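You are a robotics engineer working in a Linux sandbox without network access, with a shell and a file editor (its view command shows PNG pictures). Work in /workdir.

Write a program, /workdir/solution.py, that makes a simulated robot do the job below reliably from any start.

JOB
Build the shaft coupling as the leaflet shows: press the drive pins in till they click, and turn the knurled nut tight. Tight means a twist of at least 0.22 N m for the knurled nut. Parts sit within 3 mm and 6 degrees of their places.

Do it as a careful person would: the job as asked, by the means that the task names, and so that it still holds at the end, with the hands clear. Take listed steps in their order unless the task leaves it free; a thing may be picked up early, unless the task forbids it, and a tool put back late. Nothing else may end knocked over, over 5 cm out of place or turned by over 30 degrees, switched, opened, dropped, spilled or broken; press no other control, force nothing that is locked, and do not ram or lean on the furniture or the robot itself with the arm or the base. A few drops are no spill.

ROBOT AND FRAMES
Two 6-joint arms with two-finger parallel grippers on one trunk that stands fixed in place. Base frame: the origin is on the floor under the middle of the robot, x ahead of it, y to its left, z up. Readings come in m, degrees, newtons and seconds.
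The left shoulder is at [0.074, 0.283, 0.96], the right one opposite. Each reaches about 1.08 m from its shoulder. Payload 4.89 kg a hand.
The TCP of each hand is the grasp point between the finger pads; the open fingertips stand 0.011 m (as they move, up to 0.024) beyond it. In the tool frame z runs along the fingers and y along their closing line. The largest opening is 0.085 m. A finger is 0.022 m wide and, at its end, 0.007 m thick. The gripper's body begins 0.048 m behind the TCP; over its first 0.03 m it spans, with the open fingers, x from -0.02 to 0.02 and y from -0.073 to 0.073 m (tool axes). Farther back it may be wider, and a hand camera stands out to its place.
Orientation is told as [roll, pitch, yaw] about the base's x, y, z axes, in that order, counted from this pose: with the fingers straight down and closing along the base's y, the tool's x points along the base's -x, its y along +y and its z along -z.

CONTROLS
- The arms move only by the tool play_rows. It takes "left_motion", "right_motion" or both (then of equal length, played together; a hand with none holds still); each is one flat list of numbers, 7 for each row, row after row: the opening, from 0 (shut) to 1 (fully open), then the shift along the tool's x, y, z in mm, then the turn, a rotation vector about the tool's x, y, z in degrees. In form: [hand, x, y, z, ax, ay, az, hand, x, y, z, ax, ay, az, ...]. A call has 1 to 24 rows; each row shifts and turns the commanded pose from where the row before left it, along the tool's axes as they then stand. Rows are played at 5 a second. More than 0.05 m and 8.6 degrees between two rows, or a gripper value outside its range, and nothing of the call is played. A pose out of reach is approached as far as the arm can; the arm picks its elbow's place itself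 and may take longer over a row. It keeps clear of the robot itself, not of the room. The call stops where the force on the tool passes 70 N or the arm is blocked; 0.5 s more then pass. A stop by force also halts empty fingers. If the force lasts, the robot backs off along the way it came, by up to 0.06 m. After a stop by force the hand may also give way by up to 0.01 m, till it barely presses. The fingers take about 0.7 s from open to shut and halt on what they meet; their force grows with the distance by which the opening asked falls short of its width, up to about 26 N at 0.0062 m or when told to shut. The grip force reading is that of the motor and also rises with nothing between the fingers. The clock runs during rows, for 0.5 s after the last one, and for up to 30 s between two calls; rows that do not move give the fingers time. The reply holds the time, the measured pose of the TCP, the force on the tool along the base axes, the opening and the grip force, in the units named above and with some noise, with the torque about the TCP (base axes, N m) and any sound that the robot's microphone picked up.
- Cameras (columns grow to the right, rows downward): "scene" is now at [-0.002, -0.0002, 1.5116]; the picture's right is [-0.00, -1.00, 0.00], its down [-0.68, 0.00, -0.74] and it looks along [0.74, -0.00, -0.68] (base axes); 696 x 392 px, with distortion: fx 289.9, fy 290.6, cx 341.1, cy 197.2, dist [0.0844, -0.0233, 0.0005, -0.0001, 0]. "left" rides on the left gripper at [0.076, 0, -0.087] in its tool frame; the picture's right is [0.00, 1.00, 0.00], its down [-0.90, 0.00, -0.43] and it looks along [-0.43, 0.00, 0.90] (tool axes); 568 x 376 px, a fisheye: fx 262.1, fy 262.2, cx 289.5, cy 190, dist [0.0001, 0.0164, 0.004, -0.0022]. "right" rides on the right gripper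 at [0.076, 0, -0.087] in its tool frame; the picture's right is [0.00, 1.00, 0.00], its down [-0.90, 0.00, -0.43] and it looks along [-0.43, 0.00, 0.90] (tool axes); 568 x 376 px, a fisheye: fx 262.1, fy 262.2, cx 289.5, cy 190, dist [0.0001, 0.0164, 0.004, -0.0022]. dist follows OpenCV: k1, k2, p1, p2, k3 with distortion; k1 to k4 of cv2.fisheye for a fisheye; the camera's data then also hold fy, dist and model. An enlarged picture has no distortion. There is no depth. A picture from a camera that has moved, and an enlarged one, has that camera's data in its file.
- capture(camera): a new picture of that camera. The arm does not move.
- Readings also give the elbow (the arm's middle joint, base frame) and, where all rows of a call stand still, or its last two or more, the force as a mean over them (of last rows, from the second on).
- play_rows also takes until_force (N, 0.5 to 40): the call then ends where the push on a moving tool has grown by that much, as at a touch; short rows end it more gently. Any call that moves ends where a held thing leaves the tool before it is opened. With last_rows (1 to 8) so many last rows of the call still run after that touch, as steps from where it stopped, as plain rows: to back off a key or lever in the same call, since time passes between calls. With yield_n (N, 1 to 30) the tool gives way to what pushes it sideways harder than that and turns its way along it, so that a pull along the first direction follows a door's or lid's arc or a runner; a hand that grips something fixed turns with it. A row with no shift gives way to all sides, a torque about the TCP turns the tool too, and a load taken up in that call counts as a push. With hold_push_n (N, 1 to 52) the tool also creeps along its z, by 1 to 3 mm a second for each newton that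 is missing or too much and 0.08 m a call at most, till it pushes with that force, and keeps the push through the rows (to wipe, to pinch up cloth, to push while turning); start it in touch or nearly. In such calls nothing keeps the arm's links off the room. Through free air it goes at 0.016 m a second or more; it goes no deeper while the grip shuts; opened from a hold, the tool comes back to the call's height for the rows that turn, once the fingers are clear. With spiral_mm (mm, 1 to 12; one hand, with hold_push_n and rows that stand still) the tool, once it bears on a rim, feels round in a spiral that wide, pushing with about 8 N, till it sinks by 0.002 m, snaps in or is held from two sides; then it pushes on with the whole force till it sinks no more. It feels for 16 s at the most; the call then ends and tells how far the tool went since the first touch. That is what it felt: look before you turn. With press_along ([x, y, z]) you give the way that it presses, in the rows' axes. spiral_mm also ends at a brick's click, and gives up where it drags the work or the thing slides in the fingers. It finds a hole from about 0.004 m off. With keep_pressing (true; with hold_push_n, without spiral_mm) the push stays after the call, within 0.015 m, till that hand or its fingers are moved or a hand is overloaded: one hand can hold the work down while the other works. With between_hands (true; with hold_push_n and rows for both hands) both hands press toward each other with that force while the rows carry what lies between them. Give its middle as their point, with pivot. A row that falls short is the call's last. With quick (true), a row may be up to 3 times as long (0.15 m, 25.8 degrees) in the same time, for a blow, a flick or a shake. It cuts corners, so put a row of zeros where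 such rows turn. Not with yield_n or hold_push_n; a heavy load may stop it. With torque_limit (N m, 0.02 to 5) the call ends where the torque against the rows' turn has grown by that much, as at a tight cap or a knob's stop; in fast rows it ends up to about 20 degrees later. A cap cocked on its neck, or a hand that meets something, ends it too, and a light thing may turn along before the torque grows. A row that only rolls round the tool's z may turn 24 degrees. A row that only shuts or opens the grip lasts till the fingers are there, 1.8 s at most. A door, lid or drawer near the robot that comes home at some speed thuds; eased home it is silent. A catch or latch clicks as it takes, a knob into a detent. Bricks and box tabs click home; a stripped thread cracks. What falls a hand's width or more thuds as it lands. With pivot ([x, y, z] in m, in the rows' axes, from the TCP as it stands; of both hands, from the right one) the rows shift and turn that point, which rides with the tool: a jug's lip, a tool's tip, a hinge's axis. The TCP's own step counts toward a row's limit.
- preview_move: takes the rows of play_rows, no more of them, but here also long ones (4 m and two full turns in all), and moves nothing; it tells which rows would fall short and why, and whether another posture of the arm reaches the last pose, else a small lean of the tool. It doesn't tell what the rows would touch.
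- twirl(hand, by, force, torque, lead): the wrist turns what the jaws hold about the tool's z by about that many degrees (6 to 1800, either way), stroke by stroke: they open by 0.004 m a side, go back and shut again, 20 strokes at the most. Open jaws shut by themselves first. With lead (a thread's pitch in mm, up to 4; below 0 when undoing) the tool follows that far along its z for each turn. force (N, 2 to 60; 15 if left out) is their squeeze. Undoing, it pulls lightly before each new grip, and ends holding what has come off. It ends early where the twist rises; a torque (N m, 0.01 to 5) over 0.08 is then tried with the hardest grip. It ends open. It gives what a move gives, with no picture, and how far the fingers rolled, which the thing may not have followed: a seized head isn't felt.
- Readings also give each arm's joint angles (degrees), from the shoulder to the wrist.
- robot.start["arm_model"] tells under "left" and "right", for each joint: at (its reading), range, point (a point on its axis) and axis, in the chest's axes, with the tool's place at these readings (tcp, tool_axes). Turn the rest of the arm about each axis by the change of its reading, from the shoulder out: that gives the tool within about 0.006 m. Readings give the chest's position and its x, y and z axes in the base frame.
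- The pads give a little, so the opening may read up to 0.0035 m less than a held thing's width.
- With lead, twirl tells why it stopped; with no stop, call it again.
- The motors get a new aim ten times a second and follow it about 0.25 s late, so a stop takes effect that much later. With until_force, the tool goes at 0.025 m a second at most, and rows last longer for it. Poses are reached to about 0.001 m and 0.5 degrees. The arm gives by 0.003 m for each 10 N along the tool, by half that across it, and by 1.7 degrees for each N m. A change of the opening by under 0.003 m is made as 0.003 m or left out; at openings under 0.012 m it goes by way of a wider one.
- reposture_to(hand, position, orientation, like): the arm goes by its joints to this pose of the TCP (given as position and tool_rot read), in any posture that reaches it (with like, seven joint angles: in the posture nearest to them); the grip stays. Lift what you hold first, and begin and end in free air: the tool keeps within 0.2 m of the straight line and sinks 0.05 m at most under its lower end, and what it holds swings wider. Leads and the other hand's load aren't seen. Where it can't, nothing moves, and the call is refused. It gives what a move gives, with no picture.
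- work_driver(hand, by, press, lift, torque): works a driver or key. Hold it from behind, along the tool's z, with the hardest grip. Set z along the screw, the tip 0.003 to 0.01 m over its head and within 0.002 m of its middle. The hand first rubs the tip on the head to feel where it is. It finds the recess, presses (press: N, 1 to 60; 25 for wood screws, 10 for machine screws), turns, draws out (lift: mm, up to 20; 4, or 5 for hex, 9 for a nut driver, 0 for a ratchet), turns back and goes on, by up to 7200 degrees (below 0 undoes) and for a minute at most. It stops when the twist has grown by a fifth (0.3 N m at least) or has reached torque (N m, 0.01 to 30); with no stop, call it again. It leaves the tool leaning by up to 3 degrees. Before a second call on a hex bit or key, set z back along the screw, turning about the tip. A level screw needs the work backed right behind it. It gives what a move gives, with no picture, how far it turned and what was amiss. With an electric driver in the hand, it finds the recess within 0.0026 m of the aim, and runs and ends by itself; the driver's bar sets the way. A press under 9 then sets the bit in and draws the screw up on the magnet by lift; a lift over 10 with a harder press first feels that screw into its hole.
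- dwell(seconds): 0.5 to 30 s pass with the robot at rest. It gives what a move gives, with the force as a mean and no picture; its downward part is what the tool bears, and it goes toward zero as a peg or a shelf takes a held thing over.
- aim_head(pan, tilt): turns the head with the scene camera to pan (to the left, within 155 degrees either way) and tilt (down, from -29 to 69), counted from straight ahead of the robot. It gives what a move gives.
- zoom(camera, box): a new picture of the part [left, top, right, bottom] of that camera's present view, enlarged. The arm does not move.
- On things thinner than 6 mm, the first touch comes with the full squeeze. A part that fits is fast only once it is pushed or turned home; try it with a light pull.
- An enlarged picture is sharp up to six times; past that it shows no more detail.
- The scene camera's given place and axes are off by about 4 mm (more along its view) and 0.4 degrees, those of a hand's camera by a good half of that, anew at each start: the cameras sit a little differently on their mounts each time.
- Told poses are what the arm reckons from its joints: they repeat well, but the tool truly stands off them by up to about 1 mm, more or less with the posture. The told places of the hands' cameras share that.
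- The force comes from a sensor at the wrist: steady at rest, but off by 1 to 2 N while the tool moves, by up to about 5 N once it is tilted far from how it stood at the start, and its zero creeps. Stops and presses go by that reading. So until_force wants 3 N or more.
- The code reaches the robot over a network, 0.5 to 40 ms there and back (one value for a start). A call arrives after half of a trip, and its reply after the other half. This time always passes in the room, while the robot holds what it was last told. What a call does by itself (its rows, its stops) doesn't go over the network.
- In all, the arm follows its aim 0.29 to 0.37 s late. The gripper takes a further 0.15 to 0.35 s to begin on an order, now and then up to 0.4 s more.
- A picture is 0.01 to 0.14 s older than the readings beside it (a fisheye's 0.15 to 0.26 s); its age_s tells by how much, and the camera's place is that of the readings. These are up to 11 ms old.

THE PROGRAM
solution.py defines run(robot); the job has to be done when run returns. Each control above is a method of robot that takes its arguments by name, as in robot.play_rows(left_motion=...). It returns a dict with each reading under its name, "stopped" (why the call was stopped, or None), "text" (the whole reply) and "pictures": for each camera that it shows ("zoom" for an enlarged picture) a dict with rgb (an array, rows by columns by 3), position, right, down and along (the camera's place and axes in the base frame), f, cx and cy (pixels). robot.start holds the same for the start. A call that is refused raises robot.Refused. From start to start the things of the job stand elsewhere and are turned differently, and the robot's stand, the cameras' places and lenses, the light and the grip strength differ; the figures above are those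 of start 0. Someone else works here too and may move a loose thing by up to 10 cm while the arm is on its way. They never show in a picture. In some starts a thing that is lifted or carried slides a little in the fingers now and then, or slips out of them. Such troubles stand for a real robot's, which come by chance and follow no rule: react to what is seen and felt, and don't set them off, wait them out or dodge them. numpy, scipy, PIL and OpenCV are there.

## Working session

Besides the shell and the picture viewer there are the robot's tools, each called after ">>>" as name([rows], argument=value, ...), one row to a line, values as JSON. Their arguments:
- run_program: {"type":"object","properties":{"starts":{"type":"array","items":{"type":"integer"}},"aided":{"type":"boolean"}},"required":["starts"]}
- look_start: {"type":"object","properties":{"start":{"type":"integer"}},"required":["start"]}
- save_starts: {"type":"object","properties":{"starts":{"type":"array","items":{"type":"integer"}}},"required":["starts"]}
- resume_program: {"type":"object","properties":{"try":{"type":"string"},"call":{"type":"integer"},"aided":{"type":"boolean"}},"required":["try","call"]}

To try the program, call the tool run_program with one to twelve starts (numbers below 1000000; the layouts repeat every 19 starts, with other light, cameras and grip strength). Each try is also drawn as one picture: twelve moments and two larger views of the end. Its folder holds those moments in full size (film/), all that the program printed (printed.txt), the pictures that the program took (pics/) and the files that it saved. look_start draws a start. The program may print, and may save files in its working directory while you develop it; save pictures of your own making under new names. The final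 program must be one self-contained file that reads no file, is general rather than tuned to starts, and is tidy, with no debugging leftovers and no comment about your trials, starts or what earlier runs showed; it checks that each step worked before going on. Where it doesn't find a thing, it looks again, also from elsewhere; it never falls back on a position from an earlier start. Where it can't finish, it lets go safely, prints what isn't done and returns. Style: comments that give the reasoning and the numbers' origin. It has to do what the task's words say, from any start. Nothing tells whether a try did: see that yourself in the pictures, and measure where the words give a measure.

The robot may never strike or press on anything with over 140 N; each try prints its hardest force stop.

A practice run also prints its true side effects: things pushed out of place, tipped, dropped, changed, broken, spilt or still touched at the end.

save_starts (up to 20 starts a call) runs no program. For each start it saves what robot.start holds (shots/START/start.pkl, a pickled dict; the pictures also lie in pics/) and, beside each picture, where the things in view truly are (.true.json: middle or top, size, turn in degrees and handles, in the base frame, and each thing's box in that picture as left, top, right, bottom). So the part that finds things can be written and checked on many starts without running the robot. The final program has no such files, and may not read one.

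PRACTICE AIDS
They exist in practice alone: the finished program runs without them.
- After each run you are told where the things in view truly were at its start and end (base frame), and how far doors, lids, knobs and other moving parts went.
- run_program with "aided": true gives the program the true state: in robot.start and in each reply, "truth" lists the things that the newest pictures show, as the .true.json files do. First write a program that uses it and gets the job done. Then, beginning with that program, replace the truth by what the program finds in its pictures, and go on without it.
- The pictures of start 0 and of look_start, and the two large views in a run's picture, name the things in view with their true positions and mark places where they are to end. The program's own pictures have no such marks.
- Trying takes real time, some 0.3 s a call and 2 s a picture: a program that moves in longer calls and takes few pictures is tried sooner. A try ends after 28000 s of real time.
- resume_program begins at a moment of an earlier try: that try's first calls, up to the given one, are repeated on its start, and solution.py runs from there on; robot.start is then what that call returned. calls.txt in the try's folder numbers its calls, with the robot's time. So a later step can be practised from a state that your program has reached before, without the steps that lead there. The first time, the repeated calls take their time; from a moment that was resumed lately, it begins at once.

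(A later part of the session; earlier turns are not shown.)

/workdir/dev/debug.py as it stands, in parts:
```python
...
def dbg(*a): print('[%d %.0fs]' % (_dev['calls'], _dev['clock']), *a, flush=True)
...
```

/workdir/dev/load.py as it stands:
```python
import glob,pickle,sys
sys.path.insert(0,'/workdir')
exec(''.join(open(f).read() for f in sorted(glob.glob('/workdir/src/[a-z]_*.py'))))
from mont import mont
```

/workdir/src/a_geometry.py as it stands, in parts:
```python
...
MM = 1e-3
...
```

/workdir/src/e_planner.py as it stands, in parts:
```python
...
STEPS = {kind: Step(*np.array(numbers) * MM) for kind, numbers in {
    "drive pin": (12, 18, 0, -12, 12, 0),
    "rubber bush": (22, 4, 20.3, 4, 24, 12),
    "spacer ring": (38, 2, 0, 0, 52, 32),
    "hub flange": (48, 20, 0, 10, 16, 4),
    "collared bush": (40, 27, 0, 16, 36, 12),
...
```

```bash
cd /workdir && cat src/c_bench.py src/d_robot.py
```

```text
# ---------------------------------------------------------------- the bench

USUAL_BENCH = 0.74  # a work bench's usual height; only a first guess, the hands' cameras measure it
MAT = 4 * MM  # the thickness of the mat under the base
RACK = 20 * MM  # the height of the red rack
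WITHIN_REACH = Box(pose([0.7, 0, USUAL_BENCH]), [0.45, 0.9, 0])  # shoulders at x = 0.07, arms 1.08 m long
NEEDED = {"drive pin": 6, "rubber bush": 6, "spacer ring": 1, "hub flange": 1, "collared bush": 1,
          "thick washer": 1, "knurled nut": 1}  # in the leaflet's order
# Hues as (log red/green, log blue/green) less those of the bench top, which cancels the light's
# and the camera's cast; and the parts that come in each, largest first.
HUES = {"bench": (0, 0), "grey": (0.15, 0.13), "brass": (0.46, -0.53), "rubber": (0.88, -0.66), "red": (1.2, 0.08)}
KINDS = {"rubber": ("rubber bush",), "brass": ("collared bush", "spacer ring"),
         "grey": ("hub flange", "knurled nut", "thick washer", "drive pin")}
HUE_OF = {kind: hue for hue, kinds in KINDS.items() for kind in kinds}
# The angles off upright at which a part can rest. A pin or a collared bush lies on its collar and
# one end; the plain rings are the same either way up.
LEANS = {"drive pin": (0, 95.1, 180), "collared bush": (0, 78.5, 180), "hub flange": (0,),
         "rubber bush": (0, 90), "spacer ring": (0, 90), "thick washer": (0, 90), "knurled nut": (0, 90)}


def plumb_box(outline, low, high):
    """The smallest upright box round a level outline."""
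    (x, y), size, angle = cv2.minAreaRect(np.float32(outline / MM))
    return Box(pose([x * MM, y * MM, (low + high) / 2], rot(Z * angle)), [*np.array(size) * MM / 2, (high - low) / 2])


def straight_edge(pixels):
    """The line, in homogeneous form, on which most of a row of pixels lie."""
    points = np.c_[pixels, np.ones(len(pixels))]
    some = points[::len(points) // 16 + 1]
    lines = np.array([np.cross(a, b) for a, b in itertools.combinations(some, 2)])
    lines /= np.linalg.norm(lines[:, :2], axis=1, keepdims=True)
    return lines[np.minimum(np.abs(lines @ points.T), 3).sum(1).argmin()]


class Colours:
    """A picture's hue masks and its brightness, both judged against the bench top."""

    def __init__(self, view, bench_top):
        log = np.log(cv2.GaussianBlur(view.rgb, (0, 0), 1.0) + 6)
        colour = np.dstack([log[..., 0] - log[..., 1], log[..., 2] - log[..., 1], log[..., 1]])
        colour -= np.median(colour[bench_top][::7], axis=0)
        nearest = np.argmin([(colour[..., 0] - r) ** 2 + (colour[..., 1] - b) ** 2 for r, b in HUES.values()], 0)
        self.hue = {name: nearest == k for k, name in enumerate(HUES)}
        # Where a warm hue meets the green top, they blend into a grey fringe.
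        self.hue["grey"] &= ~morph(nearest > 1, cv2.MORPH_DILATE, 7)
        self.brightness = colour[..., 2]


class Bench:
    """What is known of the bench: its furniture, the coupling so far, and the loose parts."""

    def __init__(self, view):
        self.height = USUAL_BENCH
        self.fitted, self.free_seats, self.loose, self.strange = [], [], [], []
        self.map_furniture(view)
        guesses = [Part("base", pose(self.mat.middle + Z * (MAT / 2 - SHAPES["base"].foot), rot(Z * yaw)))
                   for yaw in range(0, 60, 10)]
        _, shift, base = max(((*view.search([guess], 0.035), guess) for guess in guesses), key=lambda found: found[0])
        base = base.moved(pose(shift))
        self.base = base.moved(view.refine([base], (5, 5, 0, 0, 0, 5)))
        if view.score([self.base]) < 0.3:
            raise Unfinished("the base flange is not to be seen")

    def map_furniture(self, view):
        """Outlines the top, the mat, the rack and the leaflet in a picture of the whole bench."""
        colours = Colours(view, view.cover([Box(pose([0.8, 0, self.height]), [0.2, 0.5, 0])]))
        top = hull(largest_patch(morph(colours.hue["bench"], cv2.MORPH_OPEN, 15)))
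        self.top = plumb_box(view.on_plane(top, self.height)[:, :2], self.height - 0.03, self.height)
        on_top = view.cover([self.face()])

        def footprint(mask, height):
            # A block's footprint lies under its picture both at its foot's level and at its top's.
            patch = largest_patch(morph(morph(mask & on_top, cv2.MORPH_CLOSE, 25), cv2.MORPH_OPEN, 51))
            if not len(patch):
                raise Unfinished("the bench does not look as the leaflet's job needs it")
            low, high = (hull(view.on_plane(hull(patch), self.height + h) / MM) for h in (0, height))
            return plumb_box(cv2.intersectConvexConvex(low, high)[1][:, 0] * MM, self.height, self.height + height)

        self.mat = footprint(colours.hue["grey"] & (colours.brightness < -0.4), MAT)
        self.rack = footprint(colours.hue["red"], RACK)
        self.leaflet = self.find_leaflet(view, colours)

    def find_leaflet(self, view, colours):
        """The bright card stands on its lower edge; its upper edge, as long, gives its lean."""
        above = view.cover([Box(shifted(self.top.T, 0.2 * Z), self.top.half * [1, 0.9, 12])])
        white = colours.brightness > np.percentile(colours.brightness[above], 97) - 0.15
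        patch = largest_patch(morph(white & above, cv2.MORPH_CLOSE, 9))
        sides = []
        for k, way in ((1, -1), (0, 1), (1, 1), (0, -1)):  # lower, left, upper and right side
            ordered = patch[np.argsort(way * patch[:, k])]
            sides.append(straight_edge(ordered[np.unique(ordered[:, 1 - k], return_index=True)[1]]))
        corners = np.cross(sides, np.roll(sides, 1, 0))
        corners = corners[:, :2] / corners[:, 2:]
        feet = view.on_plane(corners[:2], self.height)
        along = unit(feet[1] - feet[0])
        ways = np.array([np.cross(along, Z), Z])
        up = least_squares(lambda v: (view.project(feet + v @ ways) - corners[:1:-1]).ravel(), [0.1, 0.3]).x @ ways
        R = np.array([np.cross(along, unit(up)), along, unit(up)]).T
        half = [5 * MM, gap(*feet) / 2 + 3 * MM, np.linalg.norm(up) / 2 + 3 * MM]
        return Box(pose(feet.mean(0) + up / 2 + R[:, 0] * 4 * MM, R), half)

    def face(self):
        """The top's face, short of its rim."""
        return Box(shifted(self.top.T, Z * self.top.half[2]), self.top.half * [1, 1, 0] - [0.02, 0.02, 0])

    def coupling(self):
        return [self.base, *self.fitted]

    def move_coupling(self, T):
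        for part in self.coupling() + self.free_seats:
            part.T = T @ part.T

    def seats(self, kind):
        """The places on the coupling that are free for a part of that kind."""
        return [seat for seat in self.free_seats if seat.kind == kind]

    def things(self, but=()):
        """All that stands on the bench."""
        everything = [self.mat, self.rack, self.leaflet, *self.coupling(), *self.loose, *self.strange]
        return [thing for thing in everything if thing not in but]

    def level(self, point):
        """The height on which a part would rest there."""
        for block in (self.rack, self.mat):
            if block.distance(np.array([*point[:2], block.middle[2]])) <= 0:
                return block.middle[2] + block.half[2]
        return self.height

    def resting(self, kind, lean, yaw, point):
        """A part at rest with its middle over the point."""
        part = Part(kind, pose(R=rot(Z * yaw) @ rot(Y * lean)))
        return part.moved(pose([*(point - part.middle)[:2], self.level(point) - part.lowest()]))

    def survey(self, view):
        """Brings the loose parts up to date with all that the view shows."""
        region = view.cover([self.face()]) & view.cover([WITHIN_REACH])
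        region &= ~view.cover([*view.hiders, self.leaflet], 4 * MM)
        colours = Colours(view, region & ~view.cover([self.mat, self.rack, *self.loose]))
        # Grey on the dark mat counts only where it is brighter than the mat, or darker than a shadow.
        bare = view.cover([self.mat]) & ~view.cover([self.base, *view.hiders])
        contrast = colours.brightness - (np.median(colours.brightness[bare]) if bare.sum() > 500 else -0.7)
        colours.hue["grey"] &= ~view.cover([self.mat], 4 * MM) | (contrast > 0.3) | (contrast < -0.45)
        doubtful = []
        for part in list(self.loose):
            if view.shows(part.skin(), self.things(but=[part, self.mat])).mean() > 0.7:
                self.loose.remove(part)
                merit, again = self.fit(view, colours, [part], 9 * MM)
                self.loose += [again] if merit > 0.95 else []
                doubtful += [again] if 0.6 < merit <= 0.95 else []
        self.strange = [thing for thing in self.strange if not view.shows(thing.middle[None], border=30)[0]]
        for hue, kinds in KINDS.items():
            known = self.fitted + self.loose + [self.base] * (hue == "grey")
            self.discover(view, colours, kinds, colours.hue[hue] & region & ~view.cover(known, 3.5 * MM))
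        self.loose += [part for part in doubtful if clearance(part.skin(), self.loose) > 0]

    def discover(self, view, colours, kinds, mask):
        """Explains patch after patch of the mask by one of the kinds; the rest are strange things."""
        scale = view.pixel_size(view.on_plane(np.array(mask.shape[::-1]) / 2, self.height))
        mask = morph(morph(mask, cv2.MORPH_OPEN, 2.5 * MM / scale), cv2.MORPH_CLOSE, 6 * MM / scale)
        while len(patch := largest_patch(mask)):
            spot = view.on_plane(patch.mean(0), self.height)
            area, width = len(patch) * view.pixel_size(spot) ** 2, np.ptp(patch, axis=0).max() * view.pixel_size(spot)
            if area < 110 * MM ** 2:  # a third of a pin
                return
            best, found = 0.75, None
            for toppled, kind in itertools.product((False, True), kinds):
                # A patch holds a fifth of a part at the least, and a few of them at the most.
                size = 2 * SHAPES[kind].radius * max(SHAPES[kind].top, SHAPES[kind].radius)
                if 0.2 < area / size < 6 and not (toppled and best > 1.2):
                    guesses = [self.resting(kind, lean, yaw, spot) for lean in LEANS[kind] if (lean > 0) == toppled
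                               for yaw in self.yaws(kind, lean)]
                    guesses = [g.moved(pose(view.on_plane(patch.mean(0), g.middle[2]) - g.middle)) for g in guesses]
                    merit, part = self.fit(view, colours, guesses, width / 2, patch)
                    merit -= 0.2 * (toppled and kind != "drive pin")  # only pins topple easily
                    if merit > best:
                        best, found = merit, part
            if found:
                self.loose.append(found)
                mask &= ~view.cover([found], 3.5 * MM)
                continue
            mask[patch[:, 1], patch[:, 0]] = False
            box = plumb_box(view.on_plane(hull(patch), self.height + 5 * MM)[:, :2], self.height, self.height + 0.02)
            if box.half.min() > 4 * MM and box.radius < 0.1:  # neither a fringe nor furniture
                self.strange.append(box)

    @staticmethod
    def yaws(kind, lean):
        if kind == "hub flange":
            return range(0, 60, 10)
        return range(0, 1 if lean % 180 == 0 else 180 if lean == 90 else 360, 15)

    def fit(self, view, colours, guesses, span, patch=None):
        """(merit, part) for the guess that fits best within span, or (0, None). The merit adds the
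        agreement of the edges to how well the part and the patch of its hue cover each other."""
        best, found = 0, None
        if not guesses:
            return best, found
        kind, near = guesses[0].kind, guesses[0].middle
        others = [thing for thing in self.things(but=[self.mat]) if gap(thing.middle, near) < thing.radius + 0.1]
        hue = colours.hue[HUE_OF[kind]]
        tint = np.float32(hue)
        searched = sorted(((*view.search([g], span, others, tint=tint), g) for g in guesses), key=lambda s: -s[0])
        for _, shift, part in searched[:3]:
            part = part.moved(pose(shift))
            # If the search ended on another level, the part stands elsewhere on the line of sight.
            height = part.middle[2] + self.level(part.middle) - part.lowest()
            part = part.moved(pose(view.on_plane(view.project(part.middle), height) - part.middle))
            turn = 8 if abs(part.axis[2]) < 0.9 or len(part.shape.holes) else 0
            part = part.moved(view.refine([part], (4, 4, 0, 0, 0, turn), others))
            covered = view.cover([part])
            if not covered.any() or clearance(part.skin(), [t for t in others if isinstance(t, Part)]) < -3 * MM:
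                continue
            black = np.median(colours.brightness[covered]) < -0.75
            if HUE_OF[kind] == "grey" and black != (kind == "thick washer"):
                continue
            edges, fill = view.score([part], others), hue[covered].mean()
            share = 1 if patch is None else covered[patch[:, 1], patch[:, 0]].mean()
            if DEBUG: print("   ", part.kind, part.middle.round(3), part.axis.round(2), "edges %.2f fill %.2f share %.2f" % (edges, fill, share))  # DEV
            if edges > 0.2 and share > 0.2 and edges + fill * share > best:
                best, found = edges + fill * share, part
        return best, found
DEBUG = False  # DEV


# ---------------------------------------------------------------- the robot

FULL_OPENING = 0.085
# A hand's camera in its tool frame, from the manual: columns are right, down and along.
HAND_CAMERA = pose([0.076, 0, -0.087], np.array([[0, -0.9026, -0.4305], [1, 0, 0], [0, -0.4305, 0.9026]]))


def picture_box(camera, T, points):
    """The box round the points in a camera's own, distorted picture; T is the camera's pose."""
    local = (points - T[:3, 3]) @ T[:3, :3]
    off = np.arctan2(np.hypot(local[:, 0], local[:, 1]), local[:, 2])
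    k = camera["dist"]
    if camera["model"] == "fisheye":
        r = off * (1 + sum(k[i] * off ** (2 * i + 2) for i in range(4)))
    else:
        r = np.tan(np.minimum(off, 1.0))
        r = r * (1 + k[0] * r ** 2 + k[1] * r ** 4)
    pixels = unit(local[:, :2]) * r[:, None] * camera["f"] + [camera["cx"], camera["cy"]]
    size = np.array(camera["rgb"].shape[1::-1])
    low = np.clip(pixels.min(0) - 1, 0, size - 24)
    high = np.clip(pixels.max(0) + 1, low + 24, size)
    return [int(v) for v in (*low, *high)]


def tilt_and_spin(R):
    """A tool orientation as (rotation vector that tilts it off the plumb, yaw before that)."""
    tilt = swing(-Z, R[:, 2])
    return rotvec(tilt), azimuth(-(tilt.T @ R)[:, 0])


def tool_axes(tilt, spin):
    return rot(tilt) @ rot(Z * spin) @ FINGERS_DOWN


class Arm:
    """One arm: its readings, its rows and its camera."""

    def __init__(self, cell, hand):
        self.cell, self.hand = cell, hand
        self.kinematics = Kinematics(cell.robot.start, hand)
        self.lens = cell.robot.start["pictures"][hand]
        self.mount = np.eye(4)
        self.asked = self.opening  # the opening last ordered
        self.held = None  # the part in the fingers, in the tool frame
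        self.parked = False

    @property
    def T(self):
        turn = Rotation.from_euler("xyz", self.cell.reading[self.hand + "_tool_rot"], degrees=True)
        return pose(self.cell.reading[self.hand + "_position"], turn.as_matrix() @ FINGERS_DOWN)

    @property
    def opening(self):
        return self.cell.reading[self.hand + "_gripper_width"]

    @property
    def joints(self):
        return self.cell.reading[self.hand + "_joint angles"]

    @property
    def force(self):
        return np.array(self.cell.reading[self.hand + "_force"])

    def play(self, rows, **options):
        """Plays rows of (shift, turn), 24 to a call; returns why it stopped, if it did."""
        grip = float(np.clip(self.asked / FULL_OPENING, 0, 1))
        for k in range(0, len(rows), 24):
            flat = [float(v) for row in rows[k:k + 24] for v in (grip, *row)]
            stopped = self.cell.call("play_rows", **{self.hand + "_motion": flat}, **options)["stopped"]
            if stopped:
                return stopped
        return None

    def move(self, *goals, step=0.04, rest=2, **options):
        """Goes straight from pose to pose, then rests so that readings and pictures are settled."""
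        T, rows = self.T, []
        for goal in goals:
            turn, shift, R = rotvec(T[:3, :3].T @ goal[:3, :3]), goal[:3, 3] - T[:3, 3], T[:3, :3]
            n = int(max(np.linalg.norm(shift) / step, np.linalg.norm(turn) / 8.0)) + 1
            for _ in range(n):
                rows.append((*(shift @ R / n / MM), *(turn / n)))
                R = R @ rot(turn / n)
            T = goal
        return self.play(rows + [np.zeros(6)] * rest, **options)

    def settle(self, goal, within=0.4 * MM):
        """The joints stick a little, so a pose is corrected once or twice by what it reads."""
        for _ in range(3):
            miss = inverse(self.T) @ goal
            if np.linalg.norm(miss[:3, 3]) < within and np.linalg.norm(rotvec(miss[:3, :3])) < 0.4:
                break
            self.move(goal, step=0.01)

    def grip(self, opening, rest=0):
        self.asked = opening
        self.play([np.zeros(6)])
        if rest:
            self.play([np.zeros(6)] * rest)

    def look(self, points):
        """An enlarged picture from the hand's camera that takes in the points."""
        T = self.T
        box = picture_box(self.lens, T @ HAND_CAMERA, points)
        picture = self.cell.call("zoom", camera=self.hand, box=box)["pictures"]["zoom"]
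        boxes = [Box(T @ box.T, box.half + 0.6 * MM) for box in hand_boxes(self.opening)]
        view = View(picture, self.mount, boxes[:12])
        view.tool = T  # DEV
        return view

    def way(self, start, goal):
        """Poses from start to goal. The tool spins the way round that its last joint allows."""
        ends = []
        for T in (start, goal):
            tilt, spin = tilt_and_spin(T[:3, :3])
            solved = self.kinematics.solve(T, margin=0)
            q = solved[0] if solved else self.joints
            roughly = self.kinematics.side * (q[-1] - q[0])
            ends.append(np.r_[T[:3, 3], tilt, roughly + wrap(spin - roughly)])
        change = ends[1] - ends[0]
        n = int(max(np.linalg.norm(change[:3]) / 0.025, np.linalg.norm(change[3:]) / 7.0)) + 1
        return [pose(v[:3], tool_axes(v[3:6], v[6])) for v in np.linspace(*ends, n + 1)[1:]]
```

```bash
cd /workdir && cat src/e_planner.py dev/debug.py build.sh dev/t_plan.py
```

```text
# ---------------------------------------------------------------- planning

Step = namedtuple("Step", "width floor squeeze seat entry short")
# For each part, in mm. width: where it is gripped. floor: the height on it that the fingertips stay
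# above (clear of the bench, of a pin's collar, of the pins that come up through the hub).
# squeeze: the opening asked; all but the soft bush, which must stay round, get the full grip.
# seat: where its foot ends, over the base's face. entry: how far above that it first meets a close
# fit. short: how far above its seat it may be let go, to slide the rest.
STEPS = {kind: Step(*np.array(numbers) * MM) for kind, numbers in {
    "drive pin": (12, 18, 0, -12, 12, 0),
    "rubber bush": (22, 4, 20.3, 4, 24, 12),
    "spacer ring": (38, 2, 0, 0, 52, 32),
    "hub flange": (48, 20, 0, 10, 16, 4),
    "collared bush": (40, 27, 0, 16, 36, 12),
    "thick washer": (36, 2, 0, 54, 21, 8),
    "knurled nut": (33.4, 4, 0, 63, 12, 0)}.items()}
PICK_PLAY, RELEASE_PLAY = 12 * MM, 5 * MM  # by how much the fingers stand wider than the part
# Tilts of the tool against the part's axis, about the closing line; below 0 the camera is on top.
# Far parts need them for reach, lying parts to be stood up.
TILTS = (0, -10, 10, -20, 20, -30, 30, -40, -50, -60, -70, -80, 60, 70, 80, -95, 95, -110, 110, -125, 125)
Plan = namedtuple("Plan", "cost arm part tilt T places")


def hold(kind, tilt, lying):
    """The tool's pose in the frame of a part that it grips. A tilted pad meets the part near its
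    lower corner; on a lying part its leading corner must stay off the bench."""
    step, sin, cos = STEPS[kind], abs(np.sin(np.radians(tilt))), abs(np.cos(np.radians(tilt)))
    past_axis = max(5, (11 + min(6, 0.4 * abs(tilt))) * cos) * MM
    if lying:
        past_axis = min(past_axis, step.width / 2 - 1.5 * MM)
    tips = np.array([np.sign(tilt) * (past_axis - 11 * MM * cos), 0, step.floor + 11 * MM * sin])
    R = rot(Y * -tilt) @ FINGERS_DOWN
    return pose(tips - R[:, 2] * tip_reach(step.width), R)


def is_lying(part):
    return abs(part.axis[2]) < 0.7


class Planner:
    """Chooses grips, places and ways that the arms reach and that keep clear of everything."""

    def __init__(self, bench, arms):
        self.bench, self.arms = bench, arms

    def crowding(self, arm, T, opening, things, least=1.2 * MM, load=None):
        """The cost of a tool pose: 0 with room to spare, infinite where it is out of reach or too
        close. The wrist's housings are balls of 60 mm radius."""
        solved = arm.kinematics.solve(T)
        if not solved:
            return np.inf
        fine, coarse = HandModel.points(opening)
        fine = fine if load is None else np.vstack([fine, load.skin()])
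        cost = 0.0
        for points, need in ((solved[1], 0.08), (apply(T, fine), least), (apply(T, coarse), max(least, 7 * MM))):
            ample = need + 10 * MM
            gaps = np.r_[points[:, 2].min() - self.bench.height, distances(points, things, ample)]
            if gaps.min() < need:
                return np.inf
            cost += ((np.maximum(ample - gaps, 0) / (ample - need)) ** 2).sum()
        return cost

    def hover(self, arm, T, things):
        """The lowest pose over T, from 5 cm up, at which the hand may open wide and look; or None."""
        for rise in (0.05, 0.075, 0.1):
            if self.crowding(arm, shifted(T, rise * Z), FULL_OPENING, things, 8 * MM) < np.inf:
                return shifted(T, rise * Z)
        return None

    @staticmethod
    def detour(arm, T):
        """A small cost for turning the wrist far from where it is, or near to its stop."""
        last = arm.kinematics.solve(T)[0][-1]
        return abs(last - arm.joints[-1]) / 400 + max(abs(last) - 130, 0) / 100

    def best_pick(self, arm, part, tilt):
        """(cost, tool pose) for gripping a loose part at that tilt."""
        things, lying = self.bench.things(but=[part]), is_lying(part)
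        grip, opening = hold(part.kind, tilt, lying), STEPS[part.kind].width + PICK_PLAY
        spins = [180 * (tilt < 0)] if lying else range(0, 360, 15)
        poses = [part.T @ pose(R=rot(Z * spin)) @ grip for spin in spins]
        costs = [self.crowding(arm, T, opening, things) for T in poses]
        options = [(cost + self.detour(arm, T), T) for cost, T in zip(costs, poses) if cost < np.inf]
        for cost, T in sorted(options, key=lambda option: option[0]):
            if self.hover(arm, T, things) is not None and self.crowding(arm, shifted(T, 0.02 * Z), opening, things) < np.inf:
                return cost, T
        return np.inf, None

    def approach(self, place):
        """How far over its place a part is brought in: 15 mm over the top of what it goes on to."""
        if place not in self.bench.seats(place.kind):
            return 0.03
        on_shaft = gap(place.foot, self.bench.base.foot) < HOLE_CIRCLE / 2
        step = STEPS[place.kind]
        return 15 * MM + (SHAPES["base"].top - step.seat if on_shaft else step.entry)

    def best_place(self, arm, held, places, but=()):
        """(cost, place, tool pose there, how far short of it to let go) for a part in the tool frame."""
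        step, things = STEPS[held.kind], self.bench.things(but)
        options = []
        for place in places:
            seat = place in self.bench.seats(held.kind)
            if is_lying(place):  # the closing line is to be level
                spins = [side - azimuth(held.T[1, :3]) for side in (-90, 90)]
            else:
                spins = range(0, 360, 60 if seat and len(held.shape.holes) else 15)
            for spin in spins:
                T = place.T @ pose(R=rot(Z * spin)) @ inverse(held.T)
                if arm.kinematics.solve(shifted(T, self.approach(place) * Z)) and arm.kinematics.solve(T):
                    shorts = np.arange(0, step.short * seat + MM, 4 * MM)
                    cost, short = min((self.crowding(arm, shifted(T, short * Z), step.width + RELEASE_PLAY, things)
                                       + short / 0.008, short) for short in shorts)
                    options += [(cost + self.detour(arm, T), place, T, short)] * int(cost < np.inf)
        for cost, place, T, short in sorted(options, key=lambda option: option[0]):
            over = shifted(T, self.approach(place) * Z)
            if self.crowding(arm, over, step.width, things, 6 * MM, held) < np.inf:
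                if self.hover(arm, T, things + [place]) is not None:
                    return cost, place, T, short
        return np.inf, None, None, 0

    def plan(self, part, places, arms=None, tilts=TILTS):
        """The cheapest way to take the part to one of the places in one grip, or None."""
        best = None
        for tilt, arm in itertools.product(tilts, arms or self.arms):
            price = abs(tilt) / 12 + 0.6 * arm.parked
            if best and price >= best.cost or part.kind == "knurled nut" and tilt and places == self.bench.seats(part.kind):
                continue  # the wrist turns the nut about the tool's own axis
            cost, T = self.best_pick(arm, part, tilt)
            if T is not None:
                cost += price + self.best_place(arm, part.moved(inverse(T)), places, [part])[0]
                if cost < (best.cost if best else np.inf):
                    best = Plan(cost, arm, part, tilt, T, places)
        return best

    def choose(self, kind):
        """The next move for a part of that kind. The part that needs the most tilt goes first,
        while it has the choice of seats; one that no grip gets to a seat is first set down nearer."""
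        parts, seats = [part for part in self.bench.loose if part.kind == kind], self.bench.seats(kind)

        def tilt_needed(part):
            return next((abs(tilt) for tilt in TILTS for arm in self.arms
                         if self.best_pick(arm, part, tilt)[1] is not None), -1)

        parts.sort(key=lambda part: (-tilt_needed(part), -part.middle[1]))
        for part in parts:
            if plan := self.plan(part, seats):
                return plan
        for lean in LEANS[kind][:2]:
            for part in parts:
                for spots in self.spots(part, lean):
                    if plan := self.plan(part, spots):
                        return plan
        return None

    def spots(self, part, lean, count=4):
        """Free places on the bench, one by one, from which the part can go on: close to the arm that
        is nearer to the base, and, if it is laid down, with its top toward that arm."""
        bench = self.bench
        root = min((arm.kinematics.root for arm in self.arms), key=lambda root: gap(root, bench.base.foot))
        grid = np.array([(x, y, bench.height) for x in np.arange(0.55, 0.9, 0.015) for y in np.arange(-0.5, 0.5, 0.015)])
        room = np.min([thing.distance(grid + 3 * MM * Z) for thing in bench.things(but=[part])], 0) - part.shape.radius
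        face = bench.face()
        inside = (np.abs((grid - face.middle) @ face.T[:3, :2]) < face.half[:2] - 0.025 - part.shape.radius).all(1)
        reach = np.linalg.norm((grid - root)[:, :2], axis=1)
        worth = np.minimum(room, 0.06) - 0.05 * np.linalg.norm(grid - part.middle, axis=1) - 0.1 * np.maximum(reach - 0.75, 0)
        worth[~inside | (room < 0.025) | (reach > 0.86) | (np.linalg.norm(grid - part.middle, axis=1) < 0.03)] = -np.inf
        for _ in range(count):
            if worth.max() == -np.inf:
                return
            spot = grid[worth.argmax()]
            yield [bench.resting(part.kind, lean, azimuth(root - spot) + yaw, spot) for yaw in (0, -60, 60)[:3 if lean else 1]]
            worth[np.linalg.norm(grid - spot, axis=1) < 0.1] = -np.inf

    def route(self, arm, goal):
        """Poses from where the tool is to the goal: as low as is clear, so that a part that slips
        does not fall far, and drawn back toward the shoulder where reach or the leaflet call for it."""
        start, things = arm.T, self.bench.things()
        for back, rise in itertools.product((0, 0.08, 0.2), (0, 0.03, 0.06, 0.1, 0.16)):
            height = min(start[2, 3], goal[2, 3]) + rise
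            corners = [shifted(T, Z * max(height - T[2, 3], 0) + back * heading(azimuth(arm.kinematics.root - T[:3, 3])))
                       for T in (start, goal)]
            legs = zip([start, *corners], [*corners, goal])
            poses = [T for a, b in legs if not np.allclose(a, b) for T in arm.way(a, b)]
            if all(self.crowding(arm, T, arm.opening, things, self.margin(T, start, goal), arm.held) < np.inf
                   for T in poses[:-1]):
                return poses
        return None

    @staticmethod
    def margin(T, start, goal):
        """Ways keep 2 cm from everything, and 5 mm next to their ends."""
        return min(0.02, 5 * MM + 0.25 * min(np.linalg.norm(T[:3, 3] - end[:3, 3]) for end in (start, goal)))


import os, time, pickle
np.set_printoptions(suppress=True, linewidth=200)
_dev = {'n': 0, 'calls': 0, 'clock': 0}
def dbg(*a): print('[%d %.0fs]' % (_dev['calls'], _dev['clock']), *a, flush=True)
def dev_call(job, control, args, reply):
    _dev['calls'] += 1; _dev['clock'] = reply.get('clock', _dev['clock'])
    h = [l for l in reply['text'].splitlines() if l.startswith('heard')]
    if h or (reply.get('stopped') and 'until_force' not in args) or 'short' in reply['text']:
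        dbg('   *', control, reply.get('stopped'), h, [l for l in reply['text'].splitlines() if 'short' in l])
    if control == 'zoom': _dev['pic'] = reply['pictures']['zoom']
def dev_truth(job, part):
    ts = [t for t in job.reading.get('truth') or [] if t['name'] == part.kind]
    if not ts: return ''
    t = min(ts, key=lambda t: gap(t['centre'], part.middle)); return 'err', ((part.middle - t['centre']) / MM).round(1)
def dev_view(job, v, name, arm=None):
    b = job.bench; im = np.uint8(np.clip(v.rgb[..., ::-1], 0, 255)).copy()
    held = [arm.held.moved(arm.T)] if arm and arm.held else []
    for p in b.coupling() + b.loose + held:
        if not v.shows(p.skin()).any(): continue
        pts = v.outline([p], [t for t in b.things(but=[p, b.mat]) + held if t is not p and gap(t.middle, p.middle) < .15])[0]
        for u in v.project(pts): cv2.circle(im, tuple(int(k) for k in u.round()), 0, (255, 0, 255) if p in held else (0, 255, 255), -1)
    for t in [b.mat, b.rack, b.leaflet] + b.strange:
        cv2.polylines(im, [np.int32(hull(np.clip(v.project(t.hulls()[0]), -1e4, 1e4)))], True, (0, 0, 255) if t in b.strange else (255, 255, 0))
    cv2.putText(im, '%d %s' % (_dev['calls'], name), (5, 18), 0, .6, (255, 255, 255), 2)
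    cv2.imwrite('v%04d_%s.jpg' % (_dev['calls'], name), im)
    if name in ('scene', 'around'): dbg(name, {k: sum(p.kind == k for p in b.loose) for k in NEEDED}, 'strange', [s.middle.round(2) for s in b.strange])
    state = dict(base=b.base.T, fitted=[(p.kind, p.T) for p in b.fitted], loose=[(p.kind, p.T) for p in b.loose], seats=[(p.kind, p.T) for p in b.free_seats], height=b.height,
                 boxes={k: (getattr(b, k).T, getattr(b, k).half) for k in ('mat', 'rack', 'leaflet', 'top')}, mounts=[a.mount for a in job.arms], shift=job.scene_shift,
                 reading={k: x for k, x in job.reading.items() if k not in ('pictures', 'truth')}, held=[(p.kind, p.T) for p in held], T=v.T, told=v.told, f=v.f, centre=v.centre,
                 hiders=[(h.T, h.half) for h in v.hiders], png=cv2.imencode('.png', np.uint8(np.clip(v.rgb, 0, 255)))[1], parked=[a.parked for a in job.arms])
    pickle.dump(state, open('s%04d_%s.pkl' % (_dev['calls'], name), 'wb'))
#!/bin/bash
# usage: build.sh extra.py ...   (concatenates the sources and any extra files into solution.py)
cd /workdir; cat src/[a-z]_*.py "$@" > solution.py; python3 -m py_compile solution.py
exec(open('dev/load.py').read()); exec(open('dev/debug.py').read())
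import json
class R: pass
def setup(n):
    D=pickle.load(open(f'runs/009_start{n}/survey.pkl','rb'))
    r=R(); r.start=D['start']; job=Job(r); v=View(stitch(D['tiles'][0],D['tiles'][1:],1300)); b=job.bench=Bench(v); b.survey(v)
    job.planner=Planner(b,job.arms)
    for a in job.arms: a.parked=True
    for kind, count in NEEDED.items():
        spots = [HOLE_CIRCLE * heading(60 * k) for k in range(6)] if count == 6 else [np.zeros(3)]
        b.free_seats += [Part(kind, b.base.T @ pose(spot + STEPS[kind].seat * Z)) for spot in spots]
    return job
def simulate(job):
    b,P=job.bench,job.planner; out=[]; worst=0
    def setT(arm,T):
        job.reading[arm.hand+'_position']=T[:3,3]; job.reading[arm.hand+'_tool_rot']=Rotation.from_matrix(T[:3,:3]@FINGERS_DOWN.T).as_euler('xyz',degrees=True)
        job.reading[arm.hand+'_joint angles']=arm.kinematics.solve(T)[0]
    def go(arm,T):
        if P.route(arm,T) is None: out.append('NOROUTE')
        setT(arm,T)
    parks=[pose([0.42, 0.56 * a.kinematics.side, 1.0], FINGERS_DOWN) for a in job.arms]
    for a,T in zip(job.arms,parks): setT(a,T)
    for kind in NEEDED:
        k=0
        while b.seats(kind):
            t0=time.time(); p=P.choose(kind); worst=max(worst,time.time()-t0); k+=1
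            if p is None or k>12: out.append('FAIL '+kind); return out,worst
            arm=p.arm
            for a,T in zip(job.arms,parks):
                if a is not arm and not a.parked: go(a,T); a.parked=True
            arm.parked=False; job.reading[arm.hand+'_gripper_width']=.085
            go(arm,P.hover(arm,p.T,b.things(but=[p.part]))); b.loose.remove(p.part); arm.held=p.part.moved(inverse(p.T)); job.reading[arm.hand+'_gripper_width']=STEPS[kind].width
            c,place,T,short=P.best_place(arm,arm.held,p.places)
            go(arm,shifted(T,P.approach(place)*Z)); arm.held=None; setT(arm,P.hover(arm,T,b.things()+[place])); job.reading[arm.hand+'_gripper_width']=.085
            seat=place in b.free_seats
            if seat: b.free_seats.remove(place); b.fitted.append(place)
            else: b.loose.append(place)
            out.append('%s%s%d%s%s(%.1f)'%(kind.split()[-1][:3] if kind!='collared bush' else 'col',arm.hand[0].upper(),p.tilt,'' if seat else '>SPOT','+%d'%(short*1e3) if short else '',p.cost))
    return out,worst
if __name__=='__main__':
  for n in [int(a) for a in sys.argv[1:]] or (1,3,5,6,10,12,13,15,17,18):
    out,w=simulate(setup(n)); print(n,'%.0fs'%w,' '.join(out),flush=True)
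```

```bash
cd /workdir && cat src/f_job.py
```

```text
# ---------------------------------------------------------------- the job


class Lost(Exception):
    """The part has left the fingers."""


def around(point, half, below=0.0, above=0.0):
    """The corners of a level square about a point, at two heights."""
    return point + np.array(list(itertools.product((-half, half), (-half, half), (-below, above))))


class Job:
    def __init__(self, robot):
        self.robot, self.reading, self.heard = robot, dict(robot.start), ""
        self.arms = [Arm(self, hand) for hand in HANDS]
        self.bench = self.planner = None
        self.scene_shift = np.zeros(3)

    def call(self, control, **arguments):
        reply = getattr(self.robot, control)(**arguments)
        self.reading.update(reply)
        self.heard += "".join(line for line in reply["text"].splitlines() if line.startswith("heard"))
        dev_call(self, control, arguments, reply)  # DEV
        return reply

    def run(self):
        self.set_up()
        for kind in NEEDED:
            while self.bench.seats(kind):
                self.fit_one(kind)
        self.park()

    # ------------------------------------------------------------ getting about

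    def park(self, but=None):
        """Takes the arms beside the trunk, off the bench and out of the head camera's view."""
        for arm in self.arms:
            if arm is not but and not arm.parked:
                goal = pose([0.42, 0.56 * arm.kinematics.side, 1.0], FINGERS_DOWN)
                if self.planner:
                    self.travel(arm, goal)
                else:
                    arm.move(*arm.way(arm.T, goal))
                arm.parked = True

    def travel(self, arm, goal):
        if arm.parked:
            self.park(but=arm)
            arm.parked = False
        poses = self.planner.route(arm, goal)
        if poses is None:
            raise Unfinished("there is no clear way for the arm")
        stopped = arm.move(*poses)
        self.check_hold(arm, stopped)
        if stopped:
            raise Unfinished(f"the arm was stopped on its way: {stopped}")

    @staticmethod
    def check_hold(arm, stopped=None):
        """The pads give, so the opening reads up to 3.5 mm under a held part's width."""
        if arm.held and (arm.opening < STEPS[arm.held.kind].width - 4.5 * MM or "left" in (stopped or "")):
            raise Lost

    # ------------------------------------------------------------ looking

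    def scene(self):
        """The bench from the head: an overview and six enlarged tiles, at about 1 mm a pixel."""
        self.park()
        camera = self.call("capture", camera="scene")["pictures"]["scene"]
        T = pose(camera["position"], np.array([camera["right"], camera["down"], camera["along"]]).T)

        def tile(xs, ys, height):
            corners = np.array(list(itertools.product(xs, ys, (USUAL_BENCH, USUAL_BENCH + height))))
            return self.call("zoom", camera="scene", box=picture_box(camera, T, corners))["pictures"]["zoom"]

        overview = tile((0.5, 1.15), (-0.55, 0.55), 0.36)
        tiles = [tile(xs, (y - 0.22, y + 0.22), 0.05) for xs in ((0.8, 1.15), (0.55, 0.83)) for y in (-0.42, 0.42, 0)]
        view = View(stitch(overview, tiles, 1300))
        view.set_mount(pose(self.scene_shift @ view.told[:3, :3]))
        return view

    def set_up(self):
        self.call("aim_head", pan=0, tilt=43)
        view = self.scene()
        bench = self.bench = Bench(view)
        self.planner = Planner(bench, self.arms)
        seen_from_head = bench.base.foot.copy()
        for arm in self.arms:
            self.calibrate(arm)
        # The hands have measured the base and felt its height; that sets the head camera right.
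        self.scene_shift = bench.base.foot - seen_from_head
        view.set_mount(pose(self.scene_shift @ view.told[:3, :3]))
        bench.height = bench.base.foot[2] + SHAPES["base"].foot - MAT
        bench.map_furniture(view)
        bench.survey(view)
        dev_view(self, view, "scene")  # DEV
        for kind, count in NEEDED.items():
            spots = [HOLE_CIRCLE * heading(60 * k) for k in range(6)] if count == 6 else [np.zeros(3)]
            bench.free_seats += [Part(kind, bench.base.T @ pose(spot + STEPS[kind].seat * Z)) for spot in spots]

    def calibrate(self, arm):
        """Finds how the hand's camera really sits, from pictures of the base with the wrist turned
        three ways, and from feeling the height of the base's face."""
        bench, planner, sightings = self.bench, self.planner, []
        toward = azimuth(arm.kinematics.root - bench.base.foot)
        for spin in (-100, 0, 100):
            for tilt in (0, 10, 20, 30):
                R = tool_axes(tilt * heading(toward + 90), spin + toward - 180)
                T = pose(bench.base.foot + 0.02 * Z - 0.125 * R[:, 2], R)
                if planner.crowding(arm, T, FULL_OPENING, bench.things(), 0.02) < np.inf:
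                    self.travel(arm, T)
                    view = arm.look(around(bench.base.foot, 0.085, 0.02, 0.03))
                    if self.measure_coupling(view, 0.025, loosely=True):
                        points, normals, _ = view.outline([bench.base])
                        found, pixels = view.match(points, normals, 2)
                        sightings.append((view, apply(inverse(bench.base.T), points[found]), pixels[found], normals[found]))
                    break
        if len(sightings) < 2:
            raise Unfinished(f"the {arm.hand} hand's camera does not find the base flange")
        start = pose([*bench.base.foot[:2], self.feel_face(arm)], bench.base.T[:3, :3])

        def unpack(x):
            return pose(x[:3] * MM, rot(x[3:6])), start @ pose(x[6:9] * MM, rot(x[9] * Z))

        def errors(x):
            mount, base = unpack(x)
            result = []
            for (view, points, pixels, normals), arm_error in zip(sightings, x[10:].reshape(-1, 3)):
                view.set_mount(mount)
                result.append(((view.project(apply(base, points) + arm_error * MM) - pixels) * normals).sum(1))
            return np.concatenate(result)

        # Slacks from the manual: the mount is off by 2.5 mm and 0.25 degrees, the arm by under 1 mm.
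        slack = np.array([2.5] * 3 + [0.25] * 3 + [10, 10, 0.15, 2] + [0.3] * 3 * len(sightings))
        x = np.zeros(len(slack))
        for spread in (30, 1):
            x = robust_fit(errors, x, slack, spread)
        arm.mount, base = unpack(x)
        bench.move_coupling(base @ inverse(bench.base.T))
        dbg("calibrated", arm.hand, x.round(2), bench.base.foot.round(4), "rms", np.median(np.abs(errors(x))))  # DEV

    def feel_face(self, arm):
        """Touches the base's face between two holes with the shut fingers; returns its height."""
        bench, options = self.bench, []
        for k, tilt, side in itertools.product(range(6), (0, 10, 20), (0, 180)):
            R = bench.base.T[:3, :3] @ rot(Z * (30 + 60 * k)) @ rot(Y * tilt) @ rot(Z * side) @ FINGERS_DOWN
            T = pose(apply(bench.base.T, 46 * MM * heading(30 + 60 * k)) + 0.012 * Z - tip_reach(0) * R[:, 2], R)
            cost = self.planner.crowding(arm, T, 0, bench.things(), 4 * MM)
            if cost < np.inf and arm.kinematics.solve(shifted(T, 0.08 * Z)):
                options.append((cost + tilt + self.planner.detour(arm, T), T))
        if not options:
            return bench.base.foot[2]
        T = min(options, key=lambda option: option[0])[1]
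        arm.grip(0.0)
        self.travel(arm, shifted(T, 0.08 * Z))
        arm.move(T, step=0.02, rest=0)
        touched = arm.move(shifted(T, -0.02 * Z), step=1 * MM, until_force=3)
        height = apply(arm.T, HandModel.points(0)[0])[:, 2].min()
        dbg("touch", touched, height, arm.force, arm.opening)  # DEV
        arm.move(shifted(T, 0.08 * Z), step=0.02, rest=0)
        arm.grip(FULL_OPENING)
        if not touched:
            raise Unfinished("the base flange is not where the cameras see it")
        return height

    def measure_coupling(self, view, span=4 * MM, hiders=(), loosely=False):
        """Sets the coupling where this view shows it: the arm's own error changes with its posture."""
        parts = self.bench.coupling()
        shift = pose(view.search(parts, span, hiders)[1])
        for slack in [(5, 5, 5, 0, 0, 2)] * 2 * loosely + [(1.5, 1.5, 0.7, 0, 0, 0.3)]:
            shift = view.refine([part.moved(shift) for part in parts], slack, hiders) @ shift
        score = view.score([part.moved(shift) for part in parts], hiders)
        dbg("coupling", "%.2f" % score, ((apply(shift, parts[0].foot) - parts[0].foot) / MM).round(2), rotvec(shift[:3, :3]).round(2))  # DEV
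        if score > 0.3:
            self.bench.move_coupling(shift)
        return score > 0.3

    def measure_held(self, arm, view):
        """Sets the held part where this view shows it: it may have slid or swung between the pads."""
        T = arm.T
        part, closing = arm.held.moved(T), T[:3, 1]
        best, found = 0, None
        for swung in (0, -8, 8, -16, 16):
            guess = part.moved(turned(np.eye(4), rot(closing * swung), T[:3, 3] + 0.018 * T[:3, 2]))
            frame = np.array([np.cross(closing, guess.axis), closing, guess.axis]).T
            guess = guess.moved(pose(view.search([guess], 7 * MM, ways=(frame[:, 0], frame[:, 2]))[1]))
            for _ in range(2):
                guess = guess.moved(view.refine([guess], (2, 0.4, 2, 0.5, 3, 2 * len(part.shape.holes)), frame=frame))
            score = view.score([guess]) - 0.002 * abs(swung)
            if score > best:
                best, found = score, guess
            if best > 0.55:
                break
        if best < 0.25:
            dbg("held not seen", best)  # DEV
            raise Lost
        dbg("held", "%.2f" % best, ((found.middle - part.middle) @ T[:3, :3] / MM).round(2), (rotvec(found.T[:3, :3] @ part.T[:3, :3].T) @ T[:3, :3]).round(1))  # DEV
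        arm.held = found.moved(inverse(T))

    def sight(self, arm, part):
        """The part as a close look shows it, or None if it is not there any more."""
        bench = self.bench
        view = arm.look(around(part.middle, 0.035 + part.shape.radius * 0.75, 0.01, 0.01))
        bench.survey(view)
        near = [other for other in bench.loose if other.kind == part.kind and gap(other.middle, part.middle) < 0.03]
        dev_view(self, view, "sight")  # DEV
        if not near:
            return None
        found = min(near, key=lambda other: gap(other.middle, part.middle))
        turn = 3 * (is_lying(found) or len(found.shape.holes) > 0)
        found.T = view.refine([found], (1, 1, 0.5, 0, 0, turn), bench.things(but=[found, bench.mat])) @ found.T
        dbg("sight", found.kind, "%.2f" % view.score([found]), found.middle.round(4), ((found.middle - part.middle) / MM).round(1), found.axis.round(2), dev_truth(self, found))  # DEV
        return found

    def look_around(self, arm=None, point=None):
        """Looks for parts that are not where they were: with a hand's camera round the point, or
        with the head's."""
        view = arm.look(around(point, 0.16)) if arm else self.scene()
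        self.bench.survey(view)
        dev_view(self, view, "around")  # DEV

    def missing(self, kind):
        return len(self.bench.seats(kind)) > sum(part.kind == kind for part in self.bench.loose)

    # ------------------------------------------------------------ one part

    def fit_one(self, kind):
        """Gets one more part of that kind on to its seat."""
        for attempt in range(10):
            if self.missing(kind):
                self.look_around()
            plan = self.planner.choose(kind)
            if plan is None:
                raise Unfinished(f"no {kind} is to be seen where a hand can take it")
            dbg("== plan", kind, plan.arm.hand, "tilt", plan.tilt, "cost %.1f" % plan.cost, plan.part.middle.round(3), "to", len(plan.places), plan.places[0].foot.round(3))  # DEV
            try:
                if self.pick(plan) and self.put(plan.arm, plan.places):
                    return
            except Lost:
                dbg("LOST")  # DEV
                plan.arm.held = None
                plan.arm.grip(FULL_OPENING)
        raise Unfinished(f"a {kind} would not go in")

    def pick(self, plan):
        """Looks at the part from just above, grips it and lifts it; False if that came to nothing."""
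        arm, step, bench, planner = plan.arm, STEPS[plan.part.kind], self.bench, self.planner
        self.travel(arm, planner.hover(arm, plan.T, bench.things(but=[plan.part])))
        arm.grip(FULL_OPENING)
        part = self.sight(arm, plan.part)
        if part is None:
            self.look_around(arm, plan.part.middle)
            return False
        plan = planner.plan(part, plan.places, [arm], [plan.tilt])
        if plan is None:
            return False
        above = planner.hover(arm, plan.T, bench.things(but=[part]))
        arm.asked = step.width + PICK_PLAY
        self.travel(arm, above)
        if arm.move(shifted(plan.T, 3 * MM * Z), step=5 * MM, until_force=8):
            arm.move(above)
            return False
        arm.settle(shifted(plan.T, 3 * MM * Z))
        arm.move(plan.T, step=1.5 * MM)
        arm.settle(plan.T)
        held = part.moved(inverse(arm.T))
        arm.grip(step.squeeze, rest=2)
        dbg("gripped", arm.opening, self.reading[arm.hand + "_gripper_force"], ((arm.T[:3, 3] - plan.T[:3, 3]) / MM).round(1), arm.force)  # DEV
        if not -4.5 * MM < arm.opening - step.width < 2 * MM:
            arm.grip(step.width + PICK_PLAY)
            arm.move(above, step=0.01)
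            return False
        bench.loose.remove(part)
        arm.held = held.moved(pose([0, -held.middle[1], 0]))  # the fingers centre it
        self.check_hold(arm, arm.move(above, step=0.01, rest=0))
        return True

    def put(self, arm, places):
        """Takes the held part to one of the places; True if it is then seated on the coupling."""
        kind, planner = arm.held.kind, self.planner
        _, place, T, short = planner.best_place(arm, arm.held, places)
        if place is None:
            raise Unfinished(f"the {kind} cannot be put down as it is held")
        over = shifted(T, planner.approach(place) * Z)
        seat = place in self.bench.seats(kind)
        # The hub would hide the base from the camera, so it stops short to look.
        aside = shifted(over, -0.06 * heading(azimuth(over[:3, 0]))) if seat and len(arm.held.shape.holes) else over
        self.travel(arm, aside)
        if not seat:
            return self.set_down(arm, place, T)
        for attempt in range(3):
            view = arm.look(np.vstack([arm.held.moved(arm.T).skin(), around(self.bench.base.foot, 0.05, 0, 0.02), around(place.foot, 0.02)]))
            self.measure_held(arm, view)
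            self.measure_coupling(view, hiders=[arm.held.moved(arm.T)])
            dev_view(self, view, "over", arm)  # DEV
            T = self.aligned(arm.held, T, place)
            if self.insert(arm, T, short):
                break
            arm.move(shifted(T, planner.approach(place) * Z), step=0.01)
        else:
            raise Unfinished(f"the {kind} does not find its way in")
        self.let_go(arm, T, place)
        return self.inspect(arm, place)

    @staticmethod
    def aligned(held, T, place):
        """The tool pose next to T that has the held part just at its place."""
        part = held.moved(T)
        R = swing(part.axis, place.axis)
        if len(part.shape.holes):
            R = rot(Z * wrap(azimuth(place.T[:3, 0]) - azimuth(R @ part.T[:3, 0]), 60)) @ R
        return shifted(turned(T, R, part.foot), place.foot - part.foot)

    def insert(self, arm, T, short):
        """Lowers the held part on to its seat, where the tool is at T; False if it bears on a rim."""
        kind = arm.held.kind
        step = STEPS[kind]
        if gap(arm.T[:3, 3], T[:3, 3]) > 3 * MM:
            self.check_hold(arm, arm.move(pose([*T[:2, 3], arm.T[2, 3]], T[:3, :3]), step=0.02, rest=0))
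        mouth = shifted(T, (step.entry + 3 * MM) * Z)
        self.check_hold(arm, arm.move(mouth, step=5 * MM, until_force=8))
        arm.settle(mouth, 0.3 * MM)
        self.heard = ""
        stopped = arm.move(shifted(T, (short or -1 * MM) * Z), step=2 * MM, until_force=5)
        left = arm.T[2, 3] - T[2, 3]
        dbg("lowered", stopped, "left %.1f" % (left / MM), "short", short, "miss", ((arm.T[:2, 3] - T[:2, 3]) / MM).round(1), arm.force, self.heard)  # DEV
        self.check_hold(arm, stopped)
        if left > step.entry - 1.6 * MM:
            return False
        if kind == "drive pin":
            self.click_in(arm)
        if kind == "knurled nut":
            self.tighten(arm)
        return True

    def click_in(self, arm):
        down = [float(v) for v in -Z @ arm.T[:3, :3]]
        for push in (22, 28, 36):
            if "snap" not in self.heard:
                z0 = arm.T[2, 3]  # DEV
                arm.play([np.zeros(6)] * 8, hold_push_n=push, press_along=down)
                dbg("pressed", push, "%.1f" % ((arm.T[2, 3] - z0) / MM), arm.force, self.heard)  # DEV

    def tighten(self, arm):
        for _ in range(4):
            reply = self.call("twirl", hand=arm.hand, by=1800, force=20, torque=0.35, lead=1.75)
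            dbg(reply["text"])  # DEV
            if reply["stopped"]:
                break

    def let_go(self, arm, T, place):
        """Opens a little, and rises straight up to where the hand can open wide."""
        arm.held = None
        arm.grip(STEPS[place.kind].width + RELEASE_PLAY, rest=1)
        up = self.planner.hover(arm, T, self.bench.things() + [place])
        arm.move(pose([*arm.T[:2, 3], T[2, 3] + 0.075 if up is None else up[2, 3]], arm.T[:3, :3]), step=0.01, rest=0)

    def set_down(self, arm, place, T):
        view = arm.look(arm.held.moved(arm.T).hulls(0.015)[0])
        self.measure_held(arm, view)
        dev_view(self, view, "over", arm)  # DEV
        T = self.aligned(arm.held, T, place)
        self.check_hold(arm, arm.move(shifted(T, 3 * MM * Z), step=5 * MM, until_force=8))
        arm.move(shifted(T, -2 * MM * Z), step=0.5 * MM, until_force=3)
        self.let_go(arm, T, place)
        self.bench.loose.append(place)
        return False

    def inspect(self, arm, seat):
        """Whether a look shows the part on its seat."""
        bench = self.bench
        arm.grip(FULL_OPENING)
        view = arm.look(np.vstack([seat.skin(), around(bench.base.foot, 0.05, 0, 0.02), around(seat.foot, 0.02)]))
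        self.measure_coupling(view, hiders=[seat])
        step, coupling = STEPS[seat.kind], bench.coupling()
        part = seat.moved(pose(Z * step.entry / 2))
        part = part.moved(pose(view.search([part], step.entry / 2 + 2 * MM, coupling, ways=(Z, 0.02 * X))[1]))
        part = part.moved(view.refine([part], (0.3, 0.3, 2, 0, 0, len(part.shape.holes)), coupling))
        score, off = view.score([part], coupling), part.foot - seat.foot
        dbg("inspect", "%.2f" % score, (off / MM).round(2))  # DEV
        bench.fitted.append(part)
        dev_view(self, view, "inspect")  # DEV
        if score < 0.25 or abs(off[2]) > 1.8 * MM:
            raise Unfinished(f"the {seat.kind} is not seated")
        bench.free_seats.remove(seat)
        return True


def run(robot):
    job = Job(robot)
    try:
        job.run()
    except Unfinished as why:
        print("Not done:", why)
```

```bash
cd /workdir && python3 - <<'E'
import re
p='src/f_job.py'; s=open(p).read()
s=s.replace('''if arm.held and (arm.opening < STEPS[arm.held.kind].width - 4.5 * MM or "left" in (stopped or "")):''','''if arm.held and (arm.opening < STEPS[arm.held.kind].width - 4.5 * MM or "has left" in (stopped or "")):''')
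s=s.replace('''dbg("touch", touched, height''','''dbg("touch", bool(touched), height''')
s=s.replace('''dbg("lowered", stopped, ''','''dbg("lowered", bool(stopped), ''')
open(p,'w').write(s)
p='dev/debug.py'; s=open(p).read()
s=s.replace('''(reply.get('stopped') and 'until_force' not in args)''','''(reply.get('stopped') and 'as much as was asked' not in reply['stopped'])''')
open(p,'w').write(s)
E
./build.sh dev/debug.py
```

```text
(no output)
```

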